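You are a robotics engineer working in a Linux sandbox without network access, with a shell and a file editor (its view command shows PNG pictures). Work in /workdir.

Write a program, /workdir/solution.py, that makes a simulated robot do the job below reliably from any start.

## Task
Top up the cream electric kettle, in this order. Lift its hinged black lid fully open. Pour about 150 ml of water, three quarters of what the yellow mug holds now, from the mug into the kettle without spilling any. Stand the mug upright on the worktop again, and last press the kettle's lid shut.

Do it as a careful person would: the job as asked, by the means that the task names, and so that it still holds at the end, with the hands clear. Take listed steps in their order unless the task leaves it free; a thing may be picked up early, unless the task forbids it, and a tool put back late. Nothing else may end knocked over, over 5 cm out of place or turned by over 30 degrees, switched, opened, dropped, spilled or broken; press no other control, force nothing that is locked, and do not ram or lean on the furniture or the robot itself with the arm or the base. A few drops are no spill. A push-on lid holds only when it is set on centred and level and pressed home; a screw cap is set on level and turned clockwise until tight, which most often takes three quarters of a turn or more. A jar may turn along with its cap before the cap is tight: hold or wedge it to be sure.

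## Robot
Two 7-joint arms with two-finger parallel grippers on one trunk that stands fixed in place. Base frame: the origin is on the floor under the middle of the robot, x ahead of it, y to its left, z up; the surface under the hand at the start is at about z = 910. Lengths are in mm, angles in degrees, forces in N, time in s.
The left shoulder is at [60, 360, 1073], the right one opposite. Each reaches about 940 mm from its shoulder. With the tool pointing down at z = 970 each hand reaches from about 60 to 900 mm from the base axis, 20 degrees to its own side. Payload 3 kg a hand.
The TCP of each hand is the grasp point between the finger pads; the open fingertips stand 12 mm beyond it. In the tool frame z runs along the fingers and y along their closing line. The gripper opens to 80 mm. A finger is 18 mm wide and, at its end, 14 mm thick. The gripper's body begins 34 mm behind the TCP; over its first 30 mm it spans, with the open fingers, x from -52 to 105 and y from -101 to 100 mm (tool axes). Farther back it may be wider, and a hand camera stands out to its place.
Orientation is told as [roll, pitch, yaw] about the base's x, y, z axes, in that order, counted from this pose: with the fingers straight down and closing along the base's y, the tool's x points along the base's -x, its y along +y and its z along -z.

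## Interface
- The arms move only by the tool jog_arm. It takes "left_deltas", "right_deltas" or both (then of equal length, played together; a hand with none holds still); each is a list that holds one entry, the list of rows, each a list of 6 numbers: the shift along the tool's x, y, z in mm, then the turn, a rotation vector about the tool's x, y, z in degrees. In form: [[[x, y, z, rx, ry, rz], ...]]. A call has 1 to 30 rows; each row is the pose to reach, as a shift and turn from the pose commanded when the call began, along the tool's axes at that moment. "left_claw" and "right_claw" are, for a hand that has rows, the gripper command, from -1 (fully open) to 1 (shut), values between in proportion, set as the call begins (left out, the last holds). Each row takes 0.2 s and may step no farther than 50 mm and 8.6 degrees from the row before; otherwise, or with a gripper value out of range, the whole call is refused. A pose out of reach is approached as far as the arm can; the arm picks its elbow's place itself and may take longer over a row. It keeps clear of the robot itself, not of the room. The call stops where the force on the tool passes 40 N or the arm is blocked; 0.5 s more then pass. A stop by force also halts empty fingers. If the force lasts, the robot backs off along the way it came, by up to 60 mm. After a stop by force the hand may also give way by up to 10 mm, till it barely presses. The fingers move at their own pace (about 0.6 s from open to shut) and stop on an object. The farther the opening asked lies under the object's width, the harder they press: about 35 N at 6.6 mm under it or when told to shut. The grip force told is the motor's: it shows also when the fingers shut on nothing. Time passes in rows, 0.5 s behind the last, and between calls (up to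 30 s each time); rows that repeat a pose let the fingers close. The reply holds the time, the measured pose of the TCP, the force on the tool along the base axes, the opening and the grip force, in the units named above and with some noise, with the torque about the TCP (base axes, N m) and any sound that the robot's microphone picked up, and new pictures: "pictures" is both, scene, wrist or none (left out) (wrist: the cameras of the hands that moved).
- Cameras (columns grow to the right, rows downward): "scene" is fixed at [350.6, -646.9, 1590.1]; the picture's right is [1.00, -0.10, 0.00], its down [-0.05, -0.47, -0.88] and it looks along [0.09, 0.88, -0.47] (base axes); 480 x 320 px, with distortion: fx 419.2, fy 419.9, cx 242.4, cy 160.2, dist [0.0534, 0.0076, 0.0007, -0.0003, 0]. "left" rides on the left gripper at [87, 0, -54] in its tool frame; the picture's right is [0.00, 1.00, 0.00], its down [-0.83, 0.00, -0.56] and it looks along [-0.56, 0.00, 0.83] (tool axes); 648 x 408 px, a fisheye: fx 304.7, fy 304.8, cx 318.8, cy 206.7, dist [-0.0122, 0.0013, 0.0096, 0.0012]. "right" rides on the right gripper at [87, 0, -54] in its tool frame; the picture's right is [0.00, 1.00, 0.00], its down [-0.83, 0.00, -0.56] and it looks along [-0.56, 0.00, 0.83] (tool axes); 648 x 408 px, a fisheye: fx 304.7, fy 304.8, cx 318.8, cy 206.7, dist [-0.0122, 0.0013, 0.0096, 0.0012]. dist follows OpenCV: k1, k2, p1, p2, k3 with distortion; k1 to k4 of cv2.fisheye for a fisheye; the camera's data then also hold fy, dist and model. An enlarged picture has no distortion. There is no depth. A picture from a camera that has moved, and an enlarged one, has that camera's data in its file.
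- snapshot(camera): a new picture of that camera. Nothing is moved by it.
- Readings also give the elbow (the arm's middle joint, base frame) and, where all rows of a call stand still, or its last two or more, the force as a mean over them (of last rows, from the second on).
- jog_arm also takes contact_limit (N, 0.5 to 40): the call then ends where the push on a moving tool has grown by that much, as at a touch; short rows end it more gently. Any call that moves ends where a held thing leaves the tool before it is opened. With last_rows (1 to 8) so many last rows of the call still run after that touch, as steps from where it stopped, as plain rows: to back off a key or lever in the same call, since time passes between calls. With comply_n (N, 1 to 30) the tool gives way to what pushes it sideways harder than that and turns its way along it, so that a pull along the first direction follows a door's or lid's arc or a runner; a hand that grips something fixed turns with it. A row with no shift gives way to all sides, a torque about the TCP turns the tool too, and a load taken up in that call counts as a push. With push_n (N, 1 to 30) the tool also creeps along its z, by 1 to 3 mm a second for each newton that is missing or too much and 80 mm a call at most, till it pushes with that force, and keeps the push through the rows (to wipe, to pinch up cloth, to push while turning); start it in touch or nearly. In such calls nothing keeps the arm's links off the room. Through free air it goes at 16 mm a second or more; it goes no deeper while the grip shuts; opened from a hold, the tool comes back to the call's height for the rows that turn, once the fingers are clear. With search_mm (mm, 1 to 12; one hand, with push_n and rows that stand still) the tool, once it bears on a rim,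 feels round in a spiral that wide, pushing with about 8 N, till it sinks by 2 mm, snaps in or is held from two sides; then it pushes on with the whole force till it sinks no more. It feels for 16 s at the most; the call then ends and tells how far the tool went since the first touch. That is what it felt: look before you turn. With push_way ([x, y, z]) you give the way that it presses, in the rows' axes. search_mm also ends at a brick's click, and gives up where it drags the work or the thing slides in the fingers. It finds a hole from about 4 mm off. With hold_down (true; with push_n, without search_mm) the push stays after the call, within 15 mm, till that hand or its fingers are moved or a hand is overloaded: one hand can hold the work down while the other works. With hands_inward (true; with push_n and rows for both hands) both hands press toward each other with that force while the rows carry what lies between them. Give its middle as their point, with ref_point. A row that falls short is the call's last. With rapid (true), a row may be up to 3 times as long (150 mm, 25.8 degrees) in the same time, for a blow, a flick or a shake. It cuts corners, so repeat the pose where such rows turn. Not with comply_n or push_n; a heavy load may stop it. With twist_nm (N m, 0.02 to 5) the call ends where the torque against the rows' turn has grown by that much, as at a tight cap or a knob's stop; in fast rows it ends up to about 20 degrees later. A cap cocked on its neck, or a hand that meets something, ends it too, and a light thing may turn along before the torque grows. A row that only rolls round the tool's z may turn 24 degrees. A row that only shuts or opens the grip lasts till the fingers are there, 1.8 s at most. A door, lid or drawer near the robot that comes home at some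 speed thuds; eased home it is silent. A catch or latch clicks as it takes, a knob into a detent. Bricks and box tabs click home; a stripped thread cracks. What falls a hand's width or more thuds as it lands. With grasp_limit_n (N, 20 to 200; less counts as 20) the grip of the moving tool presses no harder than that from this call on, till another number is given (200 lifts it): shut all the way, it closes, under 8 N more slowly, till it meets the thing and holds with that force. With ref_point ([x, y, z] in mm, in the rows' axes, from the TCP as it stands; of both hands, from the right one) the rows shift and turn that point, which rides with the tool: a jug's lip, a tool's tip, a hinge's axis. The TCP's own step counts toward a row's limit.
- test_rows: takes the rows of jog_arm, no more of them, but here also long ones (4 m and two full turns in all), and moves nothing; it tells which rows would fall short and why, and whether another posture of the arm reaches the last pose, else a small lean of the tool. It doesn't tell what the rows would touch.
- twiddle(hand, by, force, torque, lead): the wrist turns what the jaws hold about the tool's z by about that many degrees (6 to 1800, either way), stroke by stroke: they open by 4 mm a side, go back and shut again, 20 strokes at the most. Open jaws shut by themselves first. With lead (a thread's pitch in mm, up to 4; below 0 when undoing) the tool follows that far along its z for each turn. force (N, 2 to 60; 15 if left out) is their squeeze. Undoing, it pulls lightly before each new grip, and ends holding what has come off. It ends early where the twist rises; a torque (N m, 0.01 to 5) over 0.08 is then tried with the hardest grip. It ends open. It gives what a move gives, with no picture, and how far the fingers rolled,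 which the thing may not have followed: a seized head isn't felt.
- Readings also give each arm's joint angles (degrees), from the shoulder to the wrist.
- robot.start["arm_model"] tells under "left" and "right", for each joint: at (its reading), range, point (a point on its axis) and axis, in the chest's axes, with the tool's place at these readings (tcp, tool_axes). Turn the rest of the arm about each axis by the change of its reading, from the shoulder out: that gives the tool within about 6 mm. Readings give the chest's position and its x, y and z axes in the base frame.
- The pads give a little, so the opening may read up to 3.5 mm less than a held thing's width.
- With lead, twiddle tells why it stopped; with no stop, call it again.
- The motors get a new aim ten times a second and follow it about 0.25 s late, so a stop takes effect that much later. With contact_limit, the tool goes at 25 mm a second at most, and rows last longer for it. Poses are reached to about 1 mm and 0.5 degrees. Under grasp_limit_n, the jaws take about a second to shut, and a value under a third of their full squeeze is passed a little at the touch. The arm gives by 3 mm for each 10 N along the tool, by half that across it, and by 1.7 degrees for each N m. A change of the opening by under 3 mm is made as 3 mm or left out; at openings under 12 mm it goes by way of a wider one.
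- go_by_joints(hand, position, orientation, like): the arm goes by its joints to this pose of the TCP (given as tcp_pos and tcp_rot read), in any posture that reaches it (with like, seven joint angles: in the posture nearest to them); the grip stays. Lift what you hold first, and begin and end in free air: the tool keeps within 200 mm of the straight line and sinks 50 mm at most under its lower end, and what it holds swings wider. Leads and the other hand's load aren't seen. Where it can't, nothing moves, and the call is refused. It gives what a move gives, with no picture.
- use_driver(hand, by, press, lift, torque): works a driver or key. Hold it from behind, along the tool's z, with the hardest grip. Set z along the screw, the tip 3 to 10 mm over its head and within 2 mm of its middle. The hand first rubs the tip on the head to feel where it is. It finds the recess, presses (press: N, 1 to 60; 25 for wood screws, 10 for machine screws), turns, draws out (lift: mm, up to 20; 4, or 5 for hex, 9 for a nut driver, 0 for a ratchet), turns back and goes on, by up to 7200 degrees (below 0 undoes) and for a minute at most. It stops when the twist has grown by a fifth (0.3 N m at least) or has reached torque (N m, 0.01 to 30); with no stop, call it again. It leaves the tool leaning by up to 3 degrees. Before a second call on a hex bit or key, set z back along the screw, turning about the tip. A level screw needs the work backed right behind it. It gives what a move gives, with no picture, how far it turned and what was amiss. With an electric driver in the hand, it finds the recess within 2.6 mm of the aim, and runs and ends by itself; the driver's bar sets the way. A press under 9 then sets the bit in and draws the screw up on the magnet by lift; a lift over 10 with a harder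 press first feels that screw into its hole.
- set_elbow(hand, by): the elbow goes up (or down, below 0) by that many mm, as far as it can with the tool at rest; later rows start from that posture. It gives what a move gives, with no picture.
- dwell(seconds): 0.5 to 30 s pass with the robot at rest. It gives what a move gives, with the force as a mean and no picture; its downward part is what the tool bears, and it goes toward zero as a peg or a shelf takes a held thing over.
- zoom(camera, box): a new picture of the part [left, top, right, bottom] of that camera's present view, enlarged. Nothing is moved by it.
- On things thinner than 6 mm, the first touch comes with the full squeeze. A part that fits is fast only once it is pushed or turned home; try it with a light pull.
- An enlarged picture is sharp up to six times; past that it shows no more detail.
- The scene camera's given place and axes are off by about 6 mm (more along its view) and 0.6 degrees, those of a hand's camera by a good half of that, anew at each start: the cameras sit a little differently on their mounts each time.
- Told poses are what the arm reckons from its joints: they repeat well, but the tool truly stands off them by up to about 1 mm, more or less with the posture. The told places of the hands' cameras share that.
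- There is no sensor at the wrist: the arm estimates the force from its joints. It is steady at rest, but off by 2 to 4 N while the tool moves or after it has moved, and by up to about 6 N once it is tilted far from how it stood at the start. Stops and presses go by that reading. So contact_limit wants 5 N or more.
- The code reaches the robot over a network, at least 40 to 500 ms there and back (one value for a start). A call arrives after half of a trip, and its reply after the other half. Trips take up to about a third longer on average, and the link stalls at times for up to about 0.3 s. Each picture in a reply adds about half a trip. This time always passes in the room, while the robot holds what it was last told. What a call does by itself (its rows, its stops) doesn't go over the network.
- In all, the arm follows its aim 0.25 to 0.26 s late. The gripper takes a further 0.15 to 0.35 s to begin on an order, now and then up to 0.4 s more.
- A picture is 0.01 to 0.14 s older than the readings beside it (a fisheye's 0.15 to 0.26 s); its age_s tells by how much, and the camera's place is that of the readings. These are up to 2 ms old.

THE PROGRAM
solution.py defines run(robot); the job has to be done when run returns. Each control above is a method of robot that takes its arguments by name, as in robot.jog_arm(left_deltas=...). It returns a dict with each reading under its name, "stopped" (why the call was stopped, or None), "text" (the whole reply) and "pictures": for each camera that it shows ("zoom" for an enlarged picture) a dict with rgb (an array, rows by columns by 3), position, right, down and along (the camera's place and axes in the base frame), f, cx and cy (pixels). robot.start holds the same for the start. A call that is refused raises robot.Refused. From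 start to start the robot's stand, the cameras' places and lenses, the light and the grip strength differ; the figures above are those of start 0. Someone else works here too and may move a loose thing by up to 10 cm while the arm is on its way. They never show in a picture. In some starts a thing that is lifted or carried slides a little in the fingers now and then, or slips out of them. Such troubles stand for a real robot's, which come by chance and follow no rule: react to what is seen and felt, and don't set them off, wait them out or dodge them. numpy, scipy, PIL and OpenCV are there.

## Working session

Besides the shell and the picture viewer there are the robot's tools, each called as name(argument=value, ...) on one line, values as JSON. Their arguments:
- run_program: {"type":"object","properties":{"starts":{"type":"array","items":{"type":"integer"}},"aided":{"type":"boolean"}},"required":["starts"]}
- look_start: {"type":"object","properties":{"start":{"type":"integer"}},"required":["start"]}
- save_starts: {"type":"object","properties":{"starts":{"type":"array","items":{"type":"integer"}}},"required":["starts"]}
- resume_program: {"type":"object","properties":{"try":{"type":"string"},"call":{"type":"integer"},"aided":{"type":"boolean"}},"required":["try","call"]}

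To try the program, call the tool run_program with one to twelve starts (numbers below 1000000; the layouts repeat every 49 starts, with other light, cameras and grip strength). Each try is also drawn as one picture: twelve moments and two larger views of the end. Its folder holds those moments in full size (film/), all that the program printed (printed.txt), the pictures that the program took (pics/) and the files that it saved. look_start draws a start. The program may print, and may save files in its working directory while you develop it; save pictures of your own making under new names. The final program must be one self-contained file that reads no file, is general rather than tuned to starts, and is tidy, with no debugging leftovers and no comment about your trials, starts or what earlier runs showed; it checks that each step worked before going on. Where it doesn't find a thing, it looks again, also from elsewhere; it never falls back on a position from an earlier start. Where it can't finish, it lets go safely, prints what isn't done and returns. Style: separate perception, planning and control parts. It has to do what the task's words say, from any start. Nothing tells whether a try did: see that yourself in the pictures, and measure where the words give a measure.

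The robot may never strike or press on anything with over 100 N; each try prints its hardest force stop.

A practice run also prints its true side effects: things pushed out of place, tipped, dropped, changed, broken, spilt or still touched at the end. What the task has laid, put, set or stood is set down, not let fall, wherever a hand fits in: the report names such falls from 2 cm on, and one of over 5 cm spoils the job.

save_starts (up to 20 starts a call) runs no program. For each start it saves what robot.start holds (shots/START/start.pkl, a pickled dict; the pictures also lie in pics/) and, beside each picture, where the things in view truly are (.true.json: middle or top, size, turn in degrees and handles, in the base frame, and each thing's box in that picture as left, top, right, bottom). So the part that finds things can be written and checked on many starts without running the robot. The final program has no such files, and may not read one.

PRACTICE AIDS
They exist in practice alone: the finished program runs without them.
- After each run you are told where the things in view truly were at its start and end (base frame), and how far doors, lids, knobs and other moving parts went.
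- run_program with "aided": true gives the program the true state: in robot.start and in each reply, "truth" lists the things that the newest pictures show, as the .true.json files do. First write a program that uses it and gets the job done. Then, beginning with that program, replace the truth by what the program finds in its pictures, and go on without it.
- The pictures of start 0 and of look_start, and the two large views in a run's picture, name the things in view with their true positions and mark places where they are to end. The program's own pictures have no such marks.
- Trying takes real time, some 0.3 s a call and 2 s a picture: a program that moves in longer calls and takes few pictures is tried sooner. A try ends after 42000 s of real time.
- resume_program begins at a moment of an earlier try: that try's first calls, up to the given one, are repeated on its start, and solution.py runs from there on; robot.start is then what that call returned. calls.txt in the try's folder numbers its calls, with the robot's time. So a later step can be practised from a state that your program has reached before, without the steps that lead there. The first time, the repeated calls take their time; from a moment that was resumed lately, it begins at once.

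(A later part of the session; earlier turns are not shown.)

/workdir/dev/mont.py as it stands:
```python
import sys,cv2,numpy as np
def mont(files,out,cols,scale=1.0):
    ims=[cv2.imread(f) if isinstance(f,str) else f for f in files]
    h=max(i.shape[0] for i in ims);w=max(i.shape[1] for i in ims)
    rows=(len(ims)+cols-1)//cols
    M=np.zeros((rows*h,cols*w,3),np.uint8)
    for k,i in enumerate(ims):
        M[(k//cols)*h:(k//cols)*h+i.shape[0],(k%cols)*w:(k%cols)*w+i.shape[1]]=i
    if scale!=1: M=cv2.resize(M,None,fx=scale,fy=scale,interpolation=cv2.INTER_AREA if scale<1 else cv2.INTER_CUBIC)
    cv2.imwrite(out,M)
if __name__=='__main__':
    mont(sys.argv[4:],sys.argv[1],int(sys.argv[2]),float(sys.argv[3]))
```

```bash
cd /workdir && ls -la . src dev && cat src/a_head.py src/c_view.py
```

```text
.:
total 44
drwxr-xr-x  9 agent agent 4096 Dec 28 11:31 .
drwxr-xr-x 22 root  root  4096 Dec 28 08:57 ..
drwx------  3 agent agent 4096 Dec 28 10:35 .config
drwxr-xr-x  2 agent agent 4096 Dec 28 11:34 dev
drwxr-xr-x  2 agent agent 4096 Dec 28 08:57 pics
drwxr-xr-x 11 agent agent 4096 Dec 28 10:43 runs
drwxr-xr-x 22 agent agent 4096 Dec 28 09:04 shots
-rw-r--r--  1 agent agent 6601 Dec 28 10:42 solution.py
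drwxr-xr-x  2 agent agent 4096 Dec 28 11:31 src
drwxr-xr-x  3 agent agent 4096 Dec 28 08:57 start0

dev:
total 3712
drwxr-xr-x 2 agent agent    4096 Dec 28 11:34 .
drwxr-xr-x 9 agent agent    4096 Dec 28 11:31 ..
-rw-r--r-- 1 agent agent    3329 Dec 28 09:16 base.py
-rw-r--r-- 1 agent agent    2670 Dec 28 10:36 coll.py
-rw-r--r-- 1 agent agent    1063 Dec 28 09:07 e1.py
-rw-r--r-- 1 agent agent    1366 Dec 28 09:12 e2.py
-rw-r--r-- 1 agent agent     910 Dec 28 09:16 e3.py
-rw-r--r-- 1 agent agent     958 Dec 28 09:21 e4.py
-rw-r--r-- 1 agent agent    1042 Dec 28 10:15 e5.py
-rw-r--r-- 1 agent agent    3272 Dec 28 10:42 e6.py
-rw-r--r-- 1 agent agent    2035 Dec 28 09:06 geo.py
-rw-r--r-- 1 agent agent    2057 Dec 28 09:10 kin.py
-rw-r--r-- 1 agent agent    1977 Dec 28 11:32 lib.py
-rw-r--r-- 1 agent agent 2674927 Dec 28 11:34 m1.png
-rw-r--r-- 1 agent agent 1022087 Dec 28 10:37 m2.png
-rw-r--r-- 1 agent agent     743 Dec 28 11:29 m_pad.py
-rw-r--r-- 1 agent agent     620 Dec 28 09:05 mont.py
-rw-r--r-- 1 agent agent     760 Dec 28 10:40 opt1.py
-rw-r--r-- 1 agent agent    1321 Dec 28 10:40 opt2.py
-rw-r--r-- 1 agent agent    1151 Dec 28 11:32 t_cal.py
-rw-r--r-- 1 agent agent    1018 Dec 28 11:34 t_ik.py
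-rw-r--r-- 1 agent agent    1103 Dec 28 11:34 t_k.py
-rw-r--r-- 1 agent agent     837 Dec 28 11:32 t_pad.py
-rw-r--r-- 1 agent agent     699 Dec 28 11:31 t_pad2.py
-rw-r--r-- 1 agent agent    2488 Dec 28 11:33 t_rim.py
-rw-r--r-- 1 agent agent     739 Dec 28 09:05 tab.py

src:
total 20
drwxr-xr-x 2 agent agent 4096 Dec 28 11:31 .
drwxr-xr-x 9 agent agent 4096 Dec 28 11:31 ..
-rw-r--r-- 1 agent agent 2882 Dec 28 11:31 a_head.py
-rw-r--r-- 1 agent agent 5722 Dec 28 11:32 c_view.py
"""Top up the kettle: open its lid, pour in three quarters of the mug, stand the mug back, shut the lid.

Lengths are in mm, angles in degrees, forces in N and volumes in ml.
"""
from dataclasses import dataclass, replace

import cv2
import numpy as np
from scipy.ndimage import gaussian_filter1d, map_coordinates
from scipy.optimize import least_squares
from scipy.spatial.transform import Rotation

# ======================================================================================
# Geometry
# ======================================================================================

UP = np.array([0.0, 0.0, 1.0])
TOOL_DOWN = np.diag([-1.0, 1.0, -1.0])


def turn(vector):
    """Rotation matrix of a rotation vector."""
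    return Rotation.from_rotvec(vector, degrees=True).as_matrix()


def turn_vector(matrix):
    return Rotation.from_matrix(matrix).as_rotvec(degrees=True)


def bearing(azimuth):
    """Level unit vector(s) at an azimuth."""
    a = np.radians(azimuth)
    return np.stack([np.cos(a), np.sin(a), np.zeros_like(a)], axis=-1)


def azimuth_of(vector):
    return float(np.degrees(np.arctan2(vector[1], vector[0])))


def wrap(angle):
    return (angle + 180.0) % 360.0 - 180.0


def arc(radius, height, start=0.0, end=360.0, step=4.0):
    """Points of a level arc round the z axis."""
    return radius * bearing(np.linspace(start, end, int(abs(end - start) / step) + 1)) + height * UP


def tool_axes(heading, pitch):
    """Tool axes with the fingers along a heading, pitched below the level, and the camera on top."""
    ahead = bearing(heading)
    c, s = np.cos(np.radians(pitch)), np.sin(np.radians(pitch))
    x, z = s * ahead + c * UP, c * ahead - s * UP
    return np.column_stack([x, np.cross(z, x), z])


@dataclass(frozen=True)
class Pose:
    """A rigid transform: a place p and axes R."""
    p: np.ndarray
    R: np.ndarray

    @staticmethod
    def level(p, yaw):
        return Pose(np.array(p, float), turn([0.0, 0.0, yaw]))

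    @staticmethod
    def about(point, vector):
        """The turn by a rotation vector about a point."""
        R = turn(vector)
        return Pose(point - R @ point, R)

    def __matmul__(self, other):
        return Pose(self.p + self.R @ other.p, self.R @ other.R)

    def __call__(self, points):
        return self.p + np.asarray(points, float) @ self.R.T

    def inverse(self):
        return Pose(-self.R.T @ self.p, self.R.T)

    def shifted(self, vector):
        return Pose(self.p + vector, self.R)

    def backed(self, distance):
        """The pose drawn back along its own z."""
        return self.shifted(-distance * self.R[:, 2])

    @property
    def yaw(self):
        return azimuth_of(self.R[:, 0])

    def gap(self, other):
        """Distance and angle to another pose."""
        return np.linalg.norm(other.p - self.p), np.linalg.norm(turn_vector(self.R.T @ other.R))


# ======================================================================================
# Perception
# ======================================================================================

class View:
    """A hand camera's picture; origin overrides the camera's told place."""

    def __init__(self, picture, origin=None):
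        self.origin = np.array(picture["position"] if origin is None else origin, float)
        u, _, vt = np.linalg.svd(np.array([picture["right"], picture["down"], picture["along"]], float))
        self.axes = u @ vt
        self.focal = np.array([picture["f"], picture.get("fy", picture["f"])], float)
        self.centre = np.array([picture["cx"], picture["cy"]], float)
        self.fisheye = picture["dist"] if picture.get("model") == "fisheye" else None
        rgb = cv2.GaussianBlur(np.asarray(picture["rgb"], np.float32), (0, 0), 0.8)
        grey = rgb.mean(axis=2)
        self.size = np.array(grey.shape[::-1])
        white = max(np.percentile(grey, 90), 20.0)
        self.light = grey / white
        self.log_light = np.log(self.light + 0.12)
        self.yellow = (rgb[..., :2].min(axis=2) - rgb[..., 2]) / (rgb.max(axis=2) + 0.15 * white)

    def project(self, points):
        c = (np.asarray(points, float) - self.origin) @ self.axes.T
        if self.fisheye is None:
            return c[..., :2] / np.maximum(c[..., 2:], 1e-6) * self.focal + self.centre
        off = np.maximum(np.linalg.norm(c[..., :2], axis=-1, keepdims=True), 1e-9)
        angle = np.arctan2(off, c[..., 2:])
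        bent = angle * np.polyval([*self.fisheye[3::-1], 1.0], angle ** 2)
        return c[..., :2] / off * bent * self.focal + self.centre

    def shows(self, pixels, margin=0.0):
        return np.all((pixels >= margin) & (pixels <= self.size - 1 - margin), axis=-1)

    @staticmethod
    def read(channel, pixels):
        return map_coordinates(channel, [pixels[..., 1], pixels[..., 0]], order=1, mode="nearest")

    def at(self, channel, points, unseen=0.0):
        """A channel's values where points in space appear."""
        pixels = self.project(points)
        return np.where(self.shows(pixels), self.read(channel, pixels), unseen)


def edges(*lines):
    """Short segments (n, 2, 3) along polylines; seen from the camera, the channel is higher on their right."""
    return np.concatenate([np.stack([line[:-1], line[1:]], axis=1) for line in map(np.asarray, lines)])


def edge_normals(view, segments):
    ends = view.project(segments)
    along = ends[..., 1, :] - ends[..., 0, :]
    along /= np.maximum(np.linalg.norm(along, axis=-1, keepdims=True), 1e-9)
    return ends.mean(axis=-2), np.stack([-along[..., 1], along[..., 0]], axis=-1)


def edge_score(view, channel, segments, contrast, width=2.5):
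    """How well the picture bears out an outline (or each of a stack of outlines), up to 1."""
    pixels, normals = edge_normals(view, segments)
    rise = view.read(channel, pixels + width * normals) - view.read(channel, pixels - width * normals)
    return (np.clip(rise / contrast, -1.0, 1.0) * view.shows(pixels)).mean(axis=-1)


def fit_edges(view, channel, outline, guess, spread, contrast, reaches=(10, 5, 3, 2)):
    """Fits the parameters of an outline to the picture's edges.

    Returns them with the share of the outline that was found where the fit puts it.
    """
    guess, spread = np.array(guess, float), np.array(spread, float)
    found, share = guess, 0.0
    for reach in reaches:
        pixels, normals = edge_normals(view, outline(found))
        steps = np.arange(-reach - 2, reach + 2.1, 0.25)
        profile = view.read(channel, pixels[:, None] + steps[:, None] * normals[:, None])
        rise = 4.0 * gaussian_filter1d(profile, 3.0, axis=1, order=1, mode="nearest")
        best = np.argmax(rise * (1.0 - 0.5 * (steps / (reach + 2)) ** 2), axis=1)
        clear = (rise[np.arange(len(best)), best] > 0.15 * contrast) & view.shows(pixels, 3.0)
        if clear.sum() < 10:
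            return found, 0.0
        seen = pixels + steps[best, None] * normals

        def misses(params):
            return ((view.project(outline(params)).mean(axis=1) - seen) * normals).sum(axis=1)[clear]

        def cost(params):
            scale = 0.25 * reach
            return np.concatenate([2.0 * scale * np.arctan(misses(params) / scale), (params - guess) / spread])

        found = least_squares(cost, found, x_scale=spread, max_nfev=15).x
        share = np.sum(np.abs(misses(found)) < 1.2) / len(clear)
    return found, share


def pad_outline(opening):
    """Borders of the two black finger pads in the tool frame."""
    lines = []
    for side in (-1, 1):
        y = opening / 2.0
        corners = [[(8.2, y + 10.5, 9.0), (8.2, y + 10.5, -4.0)],
                   [(7.0, y + 9.4, -5.2), (-8.0, y + 9.4, -5.2)],
                   [(8.2, y + 1.5, 10.3), (8.2, y + 9.0, 10.3)]]
        for (a, b), count in zip(corners, (13, 13, 7)):
            lines.append((np.linspace(a, b, count) * [1, side, 1])[::-side])
    return edges(*lines)


def camera_mount(picture, tool, opening):
    """The camera's true place in the tool frame, from where it shows the finger pads."""
    view, pads = View(picture), pad_outline(opening)
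    sight = np.array([[0.0, 1.0, 0.0], [0.55, 0.0, 0.83], [-0.83, 0.0, 0.55]])
    grid = np.mgrid[-10:10.1:1.0, -10:10.1:1.0, -14:14.1:2.0].reshape(3, -1).T @ sight
    scores = edge_score(view, view.log_light, tool(pads[::3] - grid[:, None, None]), 0.8)
    shift, share = fit_edges(view, view.log_light, lambda s: tool(pads - s), grid[np.argmax(scores)],
                             (3.0, 3.0, 3.0), 0.8, reaches=(4, 3, 2, 2))
    return tool.inverse()(view.origin) + shift if share > 0.7 else None
```

```bash
cd /workdir && cat dev/lib.py dev/base.py dev/e6.py
```

```text
import json,glob,pickle,os,sys
_src=''.join(open(f).read() for f in sorted(glob.glob('/workdir/src/*.py')))
exec(compile(_src,'sol','exec'))
def pic(png):
    p=json.load(open(png[:-4]+'.json'));p['rgb']=cv2.imread(png)[:,:,::-1].copy();return p
def told(p,r): return Pose(np.array(p,float),Rotation.from_euler('xyz',r,degrees=True).as_matrix()@TOOL_DOWN)
def tool_of(s,h):
    return told(s[h+'_tcp_pos'],s[h+'_tcp_rot'])
def start(n): return pickle.load(open(f'/workdir/shots/{n}/start.pkl','rb'))
def tool_from_pic(p,start_,h='right'):
    """tool pose of a fisheye picture, from the told mount of that start"""
    c0=View(start_['pictures'][h]);t0=tool_of(start_,h);M=t0.inverse()@Pose(c0.origin,c0.axes.T)
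    v=View(p);return Pose(v.origin,v.axes.T)@M.inverse()
def draw(rgb,view,segs,col=(0,0,255),scale=1,img=None):
    im=cv2.resize(rgb[:,:,::-1].copy(),None,fx=scale,fy=scale,interpolation=cv2.INTER_CUBIC) if img is None else img
    px,n=edge_normals(view,segs)
    for p,q in zip(px,n):
        a=(p+.5)*scale-.5;cv2.line(im,tuple(int(x*16) for x in a),tuple(int(x*16) for x in a+q*3),col,1,cv2.LINE_AA,4)
    return im
def ortho(p,view,c,z,half,res):
    xs=np.arange(half,-half-1e-6,-res);X,Y=np.meshgrid(xs,xs,indexing='ij');P=np.stack([X+c[0],Y+c[1],np.full_like(X,z)],-1)
    uv=view.project(P).astype(np.float32);return cv2.remap(p['rgb'][:,:,::-1].copy(),uv[...,0],uv[...,1],cv2.INTER_CUBIC)
from mont import mont
import re
OFF=np.array([[0,0],[100,-50],[0,-50],[50,-100],[50,-50.]])
def logged(run,h='right'):
    out=[]
    for l in open(f'/workdir/runs/{run}/printed.txt'):
        m=re.search(h+r' p=(\[.*?\]) r=(\[.*?\]).*w=([\d.]+)',l)
        if m: out.append((told(eval(m[1]),eval(m[2])),float(m[3])))
    return out
def shot(run,name,h='right'):
    p=pic(f'/workdir/runs/{run}/pics/{name}.png');L=logged(run,h)
    t,w=min(L,key=lambda a:np.linalg.norm(a[0]([87,0,-54])-p['position'])+100*np.linalg.norm(a[0].R[:,1]-p['right']))
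    return p,t,w
import numpy as np, cv2, pickle, time
from scipy.spatial.transform import Rotation as Rot
R0=np.diag([-1.,1,-1])
def rot_from_rpy(r): return Rot.from_euler('xyz',r,degrees=True).as_matrix()@R0
def rpy(R): return Rot.from_matrix(R@R0.T).as_euler('xyz',degrees=True)
def rv(v): return Rot.from_rotvec(v,degrees=True).as_matrix()
def unit(v): v=np.array(v,float); return v/np.linalg.norm(v)
def frame(z,x):
    z=unit(z);x=np.array(x,float);x=unit(x-z*(x@z));return np.c_[x,np.cross(z,x),z]
def brief(r,h):
    return f"t={r['t']} {h} p={r[h+'_tcp_pos']} r={r[h+'_tcp_rot']} F={r[h+'_wrist_force']} T={r[h+'_torque']} w={r[h+'_grip_width']} g={r[h+'_grip_force']} q={r[h+'_joint angles']} stop={r['stopped']}"
class Arm:
    def __init__(s,robot,h):
        s.robot=robot;s.h=h;s.last=robot.start;s.sync(robot.start)
    def sync(s,r):
        s.p=np.array(r[s.h+'_tcp_pos'],float);s.R=rot_from_rpy(r[s.h+'_tcp_rot'])
    def play(s,poses,claw=None,**kw):
        for i in range(0,len(poses),30):
            ch=poses[i:i+30]
            rows=[[*(s.R.T@(p-s.p)),*Rot.from_matrix(s.R.T@R).as_rotvec(degrees=True)] for p,R in ch]
            a={s.h+'_deltas':[[[float(x) for x in r] for r in rows]]}
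            if claw is not None:a[s.h+'_claw']=claw
            r=s.robot.jog_arm(**a,**kw);s.last=r
            print(brief(r,s.h)); 
            extra=[l for l in r['text'].split('\n') if not l.startswith(('t:','left_','right_','chest','pictures')) and 'joints allow' not in l]
            if extra: print('    ',extra)
            if r['stopped'] or 'comply_n' in kw or 'push_n' in kw: s.sync(r)
            else: s.p,s.R=np.array(ch[-1][0],float),ch[-1][1]
            if r['stopped']: break
        return r
    def move(s,p=None,R=None,v=30,w=6,**kw):
        p=s.p if p is None else np.array(p,float);R=s.R if R is None else R
        d=Rot.from_matrix(s.R.T@R).as_rotvec(degrees=True)
        n=int(max(1,np.ceil(np.linalg.norm(p-s.p)/v),np.ceil(np.linalg.norm(d)/w)))
        return s.play([(s.p+(p-s.p)*k/n,s.R@rv(d*k/n)) for k in range(1,n+1)],**kw)
    def joints(s,p,R,like=None):
        kw={} if like is None else {'like':[float(x) for x in like]}
        r=s.robot.go_by_joints(hand=s.h,position=[float(x) for x in p],orientation=[float(x) for x in rpy(R)],**kw)
        print('GBJ',brief(r,s.h));s.sync(r);s.last=r;return r
def things(r): return {t['name']:t for t in r.get('truth',[])}
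def side(head,pitch,roll=0):
    h=np.radians(head);p=np.radians(pitch);z=np.array([np.cos(h)*np.cos(p),np.sin(h)*np.cos(p),-np.sin(p)]);x=np.array([np.cos(h)*np.sin(p),np.sin(h)*np.sin(p),np.cos(p)])
    return frame(z,x)@rv([0,0,roll])
def tell(r,*names):
    T=things(r)
    for n in names:
        t=T.get(n)
        if t: print('   TRUE',n,{k:v for k,v in t.items() if k in('centre','yaw','tilt','now','foot_top_z') or k not in ('name','size','handles','moves','axis','pivot','shut_open')})
def zoom_at(robot,r,cam,P,half):
    p=r['pictures'][cam];c=np.array([p['right'],p['down'],p['along']])@(np.array(P,float)-p['position'])
    if p.get('model')=='fisheye':
        rr=np.hypot(c[0],c[1]);xy=c[:2]/rr*np.arctan2(rr,c[2])
    else: xy=c[:2]/c[2]
    u,v=xy*p['f']+[p['cx'],p['cy']];H,W=p['rgb'].shape[:2]
    return robot.zoom(camera=cam,box=[int(max(0,u-half)),int(max(0,v-half)),int(min(W,u+half)),int(min(H,v+half))])
def pour_pose(K,delta,beta,th,f,h,lat=0,top=35):
    R0_=side(delta-beta,0);u=side(delta,0)[:,2];l=np.cross([0,0,1],u);R=rv(l*th)@R0_
    lipT=np.array([top,0,4.])+39*(R0_.T@u)
    return K+u*f+l*lat+[0,0,h]-R@lipT,R
def run(robot):
    print('WALL',time.time())
    L=Arm(robot,'left');A=Arm(robot,'right')
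    T=things(robot.start);knob=np.array(T['kettle lid']['handles'][0]);hinge=np.array(T['kettle lid']['pivot'])
    mug=np.array(T['mug']['centre'])+[-9.7,16.9,11];K=hinge+[0,-62,-3]
    L.move([280,L.p[1],1330]);L.move([250,400,1330])
    A.move([380,K[1]-130,1300],rot_from_rpy([0,0,90]),w=8);r=A.move(None,rot_from_rpy([0,0,179]),w=8,pictures='wrist')
    robot.zoom(camera='right',box=[140,260,240,360]);robot.zoom(camera='right',box=[400,260,500,360])
    Rg=side(10,40)
    r=A.move(knob-Rg[:,2]*110,Rg,pictures='wrist')
    zoom_at(robot,r,'right',K,130)
    r=A.move(knob-Rg[:,2]*70,Rg,claw=-0.1,pictures='wrist')
    r=A.move(knob,Rg,v=10,contact_limit=8);
    r=A.play([(A.p,A.R)]*5,claw=1);
    arc=lambda b:(hinge+rv([-b,0,0])@(knob-hinge),rv([-b,0,0])@Rg)
    for seq in [[1],[2],[3],[4],[6],list(range(9,82,4))+[83]]:
        r=A.play([arc(b) for b in seq]+[arc(seq[-1])]*2,pictures='wrist');tell(r,'kettle lid','kettle')
    r=A.play([(A.p,A.R)]*4,claw=-0.1)
    r=A.move(A.p-A.R[:,2]*70,v=15,pictures='wrist');tell(r,'kettle lid','kettle')
    back=(A.p,A.R)
    A.move(K+[-150,60,110],side(-5,40))
    r=A.move(K+[-75,-20,75],side(0,45),claw=-1,pictures='wrist')
    A.move(K+[-170,60,110],side(0,35))
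    r=A.move(mug+[-45,0,115],side(0,35),pictures='wrist');tell(r,'mug')
    zoom_at(robot,r,'right',mug+[0,0,30],110)
    r=A.move(mug+[-85,0,50],side(0,10))
    r=A.move(mug+[-70,0,0],side(0,0),v=15,pictures='wrist');tell(r,'mug')
    zoom_at(robot,r,'right',mug+[0,0,30],130)
    A.move(mug+[-70,0,120],side(0,0));A.move(K+[-200,40,105],side(0,0))
    r=robot.set_elbow(hand='right',by=-120);print('ELB',r['right_elbow'],brief(r,'right'),r['text'][-300:])
    tab=np.array([[0,30,-30,104],[12,45,0,92],[25,57,12,80],[32,60,18,75],[44,60,25,68],[60,60,22,55],[76,60,15,30]],float)
    def pp(th):
        d,f,h=[np.interp(th,tab[:,0],tab[:,i]) for i in (1,2,3)];return pour_pose(K,d,30,th,f,h)
    r=A.move(*pp(0),v=15,w=4);print(r['right_elbow'])
    r=A.play([pp(t) for t in range(3,34,3)]);print(r['right_elbow'])
    r=A.play([pp(t) for t in range(36,77,4)],pictures='both');print(r['right_elbow']);tell(r,'kettle lid','kettle')
    r=A.play([pp(t) for t in (68,60,52,44,37,30)]);print(r['right_elbow'])
    r=A.play([pp(t) for t in range(27,-1,-3)]);print(r['right_elbow'])
    r=A.move(K+[-200,40,105],side(0,0));print(r['right_elbow'])
    r=robot.set_elbow(hand='right',by=120);print('ELB',r['right_elbow'],brief(r,'right'))
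    A.move(K+[-150,60,110],side(-5,40),claw=-0.1)
    r=A.move(*back,pictures='wrist');tell(r,'kettle lid','kettle')
    A.move(*arc(82),v=10,contact_limit=8)
    A.play([(A.p,A.R)]*5,claw=1)
    for seq in [list(range(78,8,-4)),[6],[4],[2],[1],[0],[-1]]:
        r=A.play([arc(b) for b in seq]+[arc(seq[-1])]*2,pictures='wrist');tell(r,'kettle lid','kettle')
    r=A.play([(A.p,A.R)]*4,claw=-0.1)
    r=A.move(A.p-A.R[:,2]*110,v=15,pictures='wrist');tell(r,'kettle lid','kettle')
    print('WALL',time.time())
```

```bash
cd /workdir && cat dev/coll.py dev/opt2.py dev/t_ik.py dev/kin.py dev/t_rim.py dev/t_k.py dev/mont.py; ls runs runs/008_start3 runs/008_start3/pics; cat shots/0/pics/000_right.true.json
```

```text
from kin import *
def rim_r(phi):  # phi from spout direction (deg)
    return 61+17*np.interp(np.abs(phi),[0,5,12,25,35,45],[1,.95,.62,.2,.04,0])
ph=np.arange(-180,180,3.)
def kettle_pts():
    P=[]
    for z in np.arange(0,-120,-5.):
        r=61+(rim_r(ph)-61)*max(0,1+z/30)-z*17/196
        for dr in ((0,-4) if z>-30 else (0,)): P.append(np.c_[(r+dr)*np.sin(np.radians(ph)),-(r+dr)*np.cos(np.radians(ph)),np.full_like(ph,z)])
    return np.vstack(P)
def lid_pts(ang=82):
    X,Y=np.meshgrid(np.arange(-60,61,3.),np.arange(-40,61,3.));m=np.hypot(X,Y)<=60.5
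    P=np.vstack([np.c_[X[m],Y[m],np.full(m.sum(),z)] for z in(-2,6)]);H=np.array([0,62,3.])
    return (P-H)@rv([-ang,0,0]).T+H
KP=kettle_pts();LP=lid_pts()
def box(P,lo,hi):
    d=np.maximum(np.array(lo)-P,P-np.array(hi));return np.linalg.norm(np.maximum(d,0),axis=1)+np.minimum(d.max(1),0)
def cyl(P,ax,c,r,a,b):
    o=[i for i in range(3) if i!=ax];d=np.c_[np.linalg.norm(P[:,o]-c,axis=1)-r,np.maximum(a-P[:,ax],P[:,ax]-b)]
    return np.linalg.norm(np.maximum(d,0),axis=1)+np.minimum(d.max(1),0)
def seg(P,a,b,r):
    a=np.array(a,float);b=np.array(b,float);t=np.clip((P-a)@(b-a)/((b-a)@(b-a)),0,1);return np.linalg.norm(P-a-t[:,None]*(b-a),axis=1)-r
def parts(P,psi=-62,top=37,w=78.4,mug=True):
    D={}
    Q=P.copy();Q[:,1]=np.abs(Q[:,1])
    D['finger']=np.minimum(box(Q,[-9,w/2,-10],[9,w/2+14,12]),box(Q,[-11,w/2+4,-36],[11,w/2+27,-8]))
    D['body']=np.minimum(box(P,[-21,-101,-64],[21,101,-34]),box(P,[-32,-101,-100],[32,101,-64]))
    D['box']=box(P,[-52,-20,-75],[-20,20,-40])
    D['cam']=np.minimum(np.linalg.norm(P-[92,0,-61],axis=1)-21,seg(P,[25,0,-100],[90,0,-62],9))
    D['wrist']=cyl(P,2,np.zeros(2),46,-290,-100)
    if mug:
        D['mug']=cyl(P,0,np.array([0,4.]),39.2,top-92,top)
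        e=np.array([0,-np.sin(np.radians(psi)),np.cos(np.radians(psi))]);c=np.array([0,0,4.])
        pts=[c+e*r+[top-92+h,0,0] for r,h in[(39,78),(62,78),(72,66),(72,32),(62,21),(39,21)]]
        D['handle']=np.min([seg(P,a,b,6) for a,b in zip(pts,pts[1:])],0)
    return D
X,Y=np.meshgrid(np.arange(-64,60,5.),np.arange(-250,250,5.));CUP=np.vstack([np.c_[X.ravel(),Y.ravel(),np.full(X.size,1448-1122)]]+[np.c_[np.full(100,-64),np.arange(-250,250,5.),np.full(100,z)] for z in np.arange(326,450,5.)])
def clear(p,R,**kw):
    out={}
    for n,P in (('K',KP),('lid',LP),('cup',CUP)):
        D=parts((P-p)@R,**kw);k=min(D,key=lambda k:D[k].min());out[n]=(k,round(D[k].min()))
    return out
def pour_pose(delta,beta,th,f,h,lat=0,top=37):
    R0_=side(delta-beta,0);u=side(delta,0)[:,2];l=np.cross([0,0,1],u);R=rv(l*th)@R0_
    lipT=np.array([top,0,4.])+39*(R0_.T@u)
    return u*f+l*lat+[0,0,h]-R@lipT,R
from coll import *
K=Kin('right')
def swivel(q):
    p,R,P,A=K.fk(q);S=P[0];E=P[3];W=P[4];a=unit(W-S);up=unit(np.array([0,0,1.])-a*a[2]);rt=np.cross(a,up);e=E-S
    return np.degrees(np.arctan2(e@rt,e@up)),E
def iks(p,R,q,sw,it=40):
    q=np.array(q,float)
    for k in range(it):
        pp,RR,P,A=K.fk(q);s0=swivel(q)[0];e=np.r_[(p-pp)/300,Rot.from_matrix(R@RR.T).as_rotvec(),np.radians(sw-s0)*.2]
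        Js=np.array([(swivel(q+np.eye(7)[i]*.1)[0]-s0)/.1 for i in range(7)])*.2
        J=np.r_[np.cross(A,pp-P).T/300,A.T,Js[None]];dq=J.T@np.linalg.solve(J@J.T+1e-4*np.eye(7),e);dq*=min(1,.3/np.abs(dq).max());q+=np.degrees(dq)
        if np.abs(dq).max()<1e-4:break
    return q,np.linalg.norm(e)*300
if __name__=='__main__':
  for kx,ky in [(620,-38),(720,-88),(670,-138)]:
    for sw in (20,45,70):
        q=np.array([88.6,-26.4,-52.3,135.9,-151.0,39.9,-44.8]);print(kx,ky,'sw',sw)
        p,R=pour_pose(30,30,0,-60,110,top=35)
        for s in np.linspace(swivel(q)[0],sw,8): q,e=iks(p+[kx,ky,1122],R,q,s)
        print('  pre',q.round(),swivel(q)[1].round())
        for d,th,f,h in [(45,0,0,102),(60,0,0,102),(60,12,5,90),(60,25,12,78),(60,44,25,68),(60,60,22,54),(60,76,15,28)]:
            p,R=pour_pose(d,30,th,f,h,top=35);q,e=iks(p+[kx,ky,1122],R,q,sw);print('  ',d,th,q.round(),round(e),round(K.margin(q)))
from opt2 import *
import re
np.set_printoptions(suppress=True,linewidth=200)
def track(K,q,p,R,g=0,w=None):
    p0,R0_,_,_=K.fk(q);d=Rot.from_matrix(R0_.T@R).as_rotvec(degrees=True);n=int(max(2,np.linalg.norm(p-p0)/8,np.linalg.norm(d)/2));q=np.array(q,float)
    for k in range(1,n+1):
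        pt=p0+(p-p0)*k/n;Rt=R0_@rv(d*k/n)
        for it in range(3):
            pp,RR,P,A=K.fk(q);e=np.r_[(pt-pp)/300,Rot.from_matrix(Rt@RR.T).as_rotvec()]
            J=np.r_[np.cross(A,pp-P).T/300,A.T];Ji=J.T@np.linalg.inv(J@J.T+1e-4*np.eye(6));q+=np.degrees(Ji@e)
    return q
if __name__=='__main__':
  for s in (3,5):
    L=[]
    for l in open(f'../runs/008_start{s}/printed.txt'):
        m=re.search(r'right p=(\[.*?\]) r=(\[.*?\]).*q=(\[.*?\])',l)
        if m:L.append([np.array(eval(x)) for x in m.groups()])
    for a,b in zip(L,L[1:]):
        if np.abs(a[2]-b[2]).max()<8: continue
        q=track(K,a[2],b[0],rot_from_rpy(b[1]));print(b[2].round(),(q-b[2]).round(),'sw',round(swivel(b[2])[0]),round(swivel(q)[0]))
import numpy as np,pickle
from scipy.spatial.transform import Rotation as Rot
from base import *
S=pickle.load(open('/workdir/shots/0/start.pkl','rb'))
def axrot(a,t):
    K=np.array([[0,-a[2],a[1]],[a[2],0,-a[0]],[-a[1],a[0],0]]);return np.eye(3)+np.sin(t)*K+(1-np.cos(t))*K@K
class Kin:
    def __init__(s,h,start=S):
        m=start['arm_model'][h];s.q0=np.array(m['at']);s.rng=np.array(m['range']);o=np.array(start['chest position'])
        s.pt=np.array(m['point'])+o;s.ax=np.array(m['axis']);s.ax/=np.linalg.norm(s.ax,axis=1)[:,None];s.tcp=np.array(m['tcp'])+o;s.Rt=np.array(m['tool_axes']).T
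    def fk(s,q):
        R=np.eye(3);t=np.zeros(3);P=[];A=[]
        for i in range(7):
            P.append(R@s.pt[i]+t);A.append(R@s.ax[i]);Q=axrot(s.ax[i],np.radians(q[i]-s.q0[i]))
            t=t+R@(s.pt[i]-Q@s.pt[i]);R=R@Q
        return R@s.tcp+t,R@s.Rt,np.array(P),np.array(A)
    def ik(s,p,R,q,it=60,centre=0.05):
        q=np.array(q,float);mid=s.rng.mean(1);half=(s.rng[:,1]-s.rng[:,0])/2
        for k in range(it):
            pp,RR,P,A=s.fk(q);e=np.r_[(p-pp)/300,Rot.from_matrix(R@RR.T).as_rotvec()]
            J=np.r_[np.cross(A,pp-P).T/300,A.T];Ji=J.T@np.linalg.inv(J@J.T+1e-3*np.eye(6))
            u=(q-mid)/half;g=-u**5*centre*(k<it-8)*4
            dq=Ji@e+(np.eye(7)-Ji@J)@g;dq*=min(1,0.4/np.abs(dq).max())
            q=np.clip(q+np.degrees(dq),s.rng[:,0],s.rng[:,1])
        return q,np.linalg.norm(e)*300
    def margin(s,q): return np.min(np.minimum(q-s.rng[:,0],s.rng[:,1]-q))
def side(head,pitch,roll=0):
    h=np.radians(head);p=np.radians(pitch);z=np.array([np.cos(h)*np.cos(p),np.sin(h)*np.cos(p),-np.sin(p)]);x=np.array([np.cos(h)*np.sin(p),np.sin(h)*np.sin(p),np.cos(p)])
    return frame(z,x)@rv([0,0,roll])
def sols(K,p,R,n=40,seed=0):
    g=np.random.default_rng(seed);out=[]
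    for i in range(n):
        q,e=K.ik(np.array(p,float),R,g.uniform(K.rng[:,0],K.rng[:,1])*[.6,.6,.6,1,1,1,1],it=80)
        if e<1 and not any(np.abs(q-o).max()<25 for o in out): out.append(q)
    return sorted(out,key=lambda q:-K.margin(q))
from lib import *
from scipy.signal import find_peaks
np.set_printoptions(suppress=True,linewidth=200)
def mount(run,n):
    s=start(n);return camera_mount(s['pictures']['right'],tool_of(s,'right'),80)
ims=[]
for run,n,fs in[('008_start1',1,['031_zoom','034_zoom','033_right']),('008_start3',3,['031_zoom','034_zoom','033_right']),('008_start5',5,['031_zoom','034_zoom','033_right']),('005_start0',0,['038_zoom','041_zoom','040_right'])]:
    m=mount(run,n);c=np.r_[np.array([390,130.])+OFF[n%5],1002.5]
    p,t,w=shot(run,fs[0]);v=View(p,t(m))
    xi,sh=fit_edges(v,v.yellow,lambda q:edges(c+[*q[:2],0]+arc(q[2],0)),[0,0,36],(5,5,5),0.3,(8,4,2,2));c[:2]+=xi[:2]
    zs=np.arange(905,1000,.25);S=[]
    for z in zs:
        S.append(edge_score(v,v.log_light,edges(np.r_[c[:2],z]+arc(36.3,0,-100,100)),.5,2))
    S=np.array(S);k=find_peaks(S,height=.1)[0];print(run,'water',[(zs[i],round(float(S[i]),2)) for i in k])
    for z0 in [zs[i] for i in k]:
        x,sh=fit_edges(v,v.log_light,lambda q:edges(np.r_[c[:2],q[0]]+arc(q[1],0,-140,140)),[z0,36.3],(20,5),0.2,(8,4,2,2));print('    free r',x.round(2),sh)
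    p,t,w=shot(run,fs[1]);v=View(p,t(m))
    zs=np.arange(940,1000,.25);S=np.array([edge_score(v,v.log_light,edges(np.r_[c[:2],z]+arc(36.3,0,-20,20,1)),.5,2) for z in zs]);k=find_peaks(S,height=.2)[0];print('    side view',[(zs[i],round(float(S[i]),2)) for i in k])
    p,t,w=shot(run,fs[2]);v=View(p,t(m));d=v.origin[:2]-c[:2];a0=azimuth_of(d);al=np.degrees(np.arccos(40/np.linalg.norm(d)))
    o=[]
    for z in (990,975,960,945):
        def sil(q):
            L=[np.linspace(np.r_[c[:2],z+7],np.r_[c[:2],z-7],8)+q[0]*bearing(a0-al),np.linspace(np.r_[c[:2],z-7],np.r_[c[:2],z+7],8)+q[0]*bearing(a0+al)]
            return edges(*L)[:,::-1]
        x,sh=fit_edges(v,v.yellow,sil,[40],(5,),0.3,(5,3,2));o.append((z,round(float(x[0]),2),round(float(sh),2)))
    print('    outer',o)
    K=np.r_[np.array([620,-38.])+OFF[n%5],1122]
    if n:
        p,t,w=shot(run,'010_zoom');v=View(p,t(m));im=ortho(p,v,K,1124,100,.33);ims.append((255*(im/255.)**.55).astype(np.uint8))
        p,t,w=shot(run,'027_right');v=View(p,t(m));im=ortho(p,v,K,1122,100,.33);ims.append((255*(im/255.)**.55).astype(np.uint8))
for im in ims:
    for k in range(-100,101,20):
        u=int(round(303+k/.33));cv2.line(im,(u,0),(u,8),(0,0,255));cv2.line(im,(0,u),(8,u),(0,0,255))
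    cv2.circle(im,(303,303),int(60/.33),(0,0,255),1);cv2.drawMarker(im,(303,303),(0,0,255))
mont(ims[0::2]+ims[1::2],'m1.png',3)
from lib import *
np.set_printoptions(suppress=True,linewidth=200)
ims=[]
for n in (13,16,7):
    s=start(n);h='left';t=tool_of(s,h);p=s['pictures'][h];v=View(p,t(camera_mount(p,t,80)));K=np.r_[np.array([620,-38.])+OFF[n%5],1122];print(v.origin-K)
    ys=np.arange(170,-100,-.45);zs=np.arange(60,-210,-.45);Y,Z=np.meshgrid(ys,zs);P=K+np.stack([0*Y,Y,Z],-1);uv=v.project(P).astype(np.float32)
    im=cv2.remap(p['rgb'][:,:,::-1].copy(),uv[...,0],uv[...,1],cv2.INTER_CUBIC);im=(255*(im/255.)**.55).astype(np.uint8)
    for k in range(-100,171,20): cv2.line(im,(int((170-k)/.45),0),(int((170-k)/.45),600),(0,0,255) if k==0 else (255,150,0),1)
    for k in range(-200,61,20): cv2.line(im,(0,int((60-k)/.45)),(600,int((60-k)/.45)),(0,0,255) if k==0 else (255,150,0),1)
    ims.append(im)
for f in ['004_start0/pics/027_zoom','004_start0/pics/030_zoom','007_start0/pics/079_zoom']:
    p=pic('../runs/'+f+'.png');v=View(p);K=np.array([620,-38,1122.]);print(v.origin-K)
    P=K+np.stack([0*Y,Y,Z],-1);uv=v.project(P).astype(np.float32);ims.append(cv2.resize(p['rgb'][:,:,::-1],(600,600)))
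mont(ims,'m1.png',3)
import sys,cv2,numpy as np
def mont(files,out,cols,scale=1.0):
    ims=[cv2.imread(f) if isinstance(f,str) else f for f in files]
    h=max(i.shape[0] for i in ims);w=max(i.shape[1] for i in ims)
    rows=(len(ims)+cols-1)//cols
    M=np.zeros((rows*h,cols*w,3),np.uint8)
    for k,i in enumerate(ims):
        M[(k//cols)*h:(k//cols)*h+i.shape[0],(k%cols)*w:(k%cols)*w+i.shape[1]]=i
    if scale!=1: M=cv2.resize(M,None,fx=scale,fy=scale,interpolation=cv2.INTER_AREA if scale<1 else cv2.INTER_CUBIC)
    cv2.imwrite(out,M)
if __name__=='__main__':
    mont(sys.argv[4:],sys.argv[1],int(sys.argv[2]),float(sys.argv[3]))
runs:
002_start1
003_start0
004_start0
005_start0
006_start0
007_start0
008_start1
008_start3
008_start5

runs/008_start3:
calls.txt
film
film.png
pics
printed.txt
solution.py

runs/008_start3/pics:
000_left.json
000_left.png
000_right.json
000_right.png
000_scene.json
000_scene.png
005_right.json
005_right.png
006_zoom.json
006_zoom.png
007_zoom.json
007_zoom.png
008_right.json
008_right.png
010_zoom.json
010_zoom.png
011_right.json
011_right.png
015_right.json
015_right.png
016_right.json
016_right.png
018_right.json
018_right.png
019_right.json
019_right.png
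020_right.json
020_right.png
021_right.json
021_right.png
024_right.json
024_right.png
027_right.json
027_right.png
029_right.json
029_right.png
031_zoom.json
031_zoom.png
033_right.json
033_right.png
034_zoom.json
034_zoom.png
042_right.json
042_right.png
042_scene.json
042_scene.png
050_right.json
050_right.png
054_right.json
054_right.png
056_right.json
056_right.png
057_right.json
057_right.png
058_right.json
058_right.png
059_right.json
059_right.png
061_right.json
061_right.png
062_right.json
062_right.png
065_right.json
065_right.png
{"time_s": 0.0, "things": [{"name": "kettle lid", "centre": [619.0, -35.0, 1125.0], "handles": [[620.0, -51.0, 1148.0]], "moves": "turns", "axis": [-1.0, 0.0, 0.0], "pivot": [620.0, 24.0, 1125.0], "now": -0.0, "shut_open": [0.0, 82.0], "box": [397, 209, 479, 278]}, {"name": "mug", "centre": [399.0, 114.0, 956.0], "size": [117.0, 78.0, 92.0], "yaw": -60.0, "tilt": 0, "foot_top_z": [910.0, 1002.0], "handles": [[425.0, 69.0, 962.0]], "box": [466, 30, 555, 101]}, {"name": "kettle", "centre": [620.0, -7.0, 1024.0], "size": [219.0, 156.0, 196.0], "yaw": 90.0, "tilt": 0, "foot_top_z": [926.0, 1122.0], "handles": [[620.0, 87.0, 1039.0]], "box": [359, 134, 502, 269]}, {"name": "cooker side unit worktop", "top": [588.0, -1150.0, 910.0], "size": [2792.0, 596.0], "yaw": -90.0}, {"name": "toaster lever", "centre": [601.0, -400.0, 1036.0], "handles": [[482.0, -400.0, 1073.0]], "moves": "slides", "axis": [0.0, 0.0, -1.0], "now": -0.0, "shut_open": [0.0, 76.0], "box": [143, 126, 172, 149]}]}
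```

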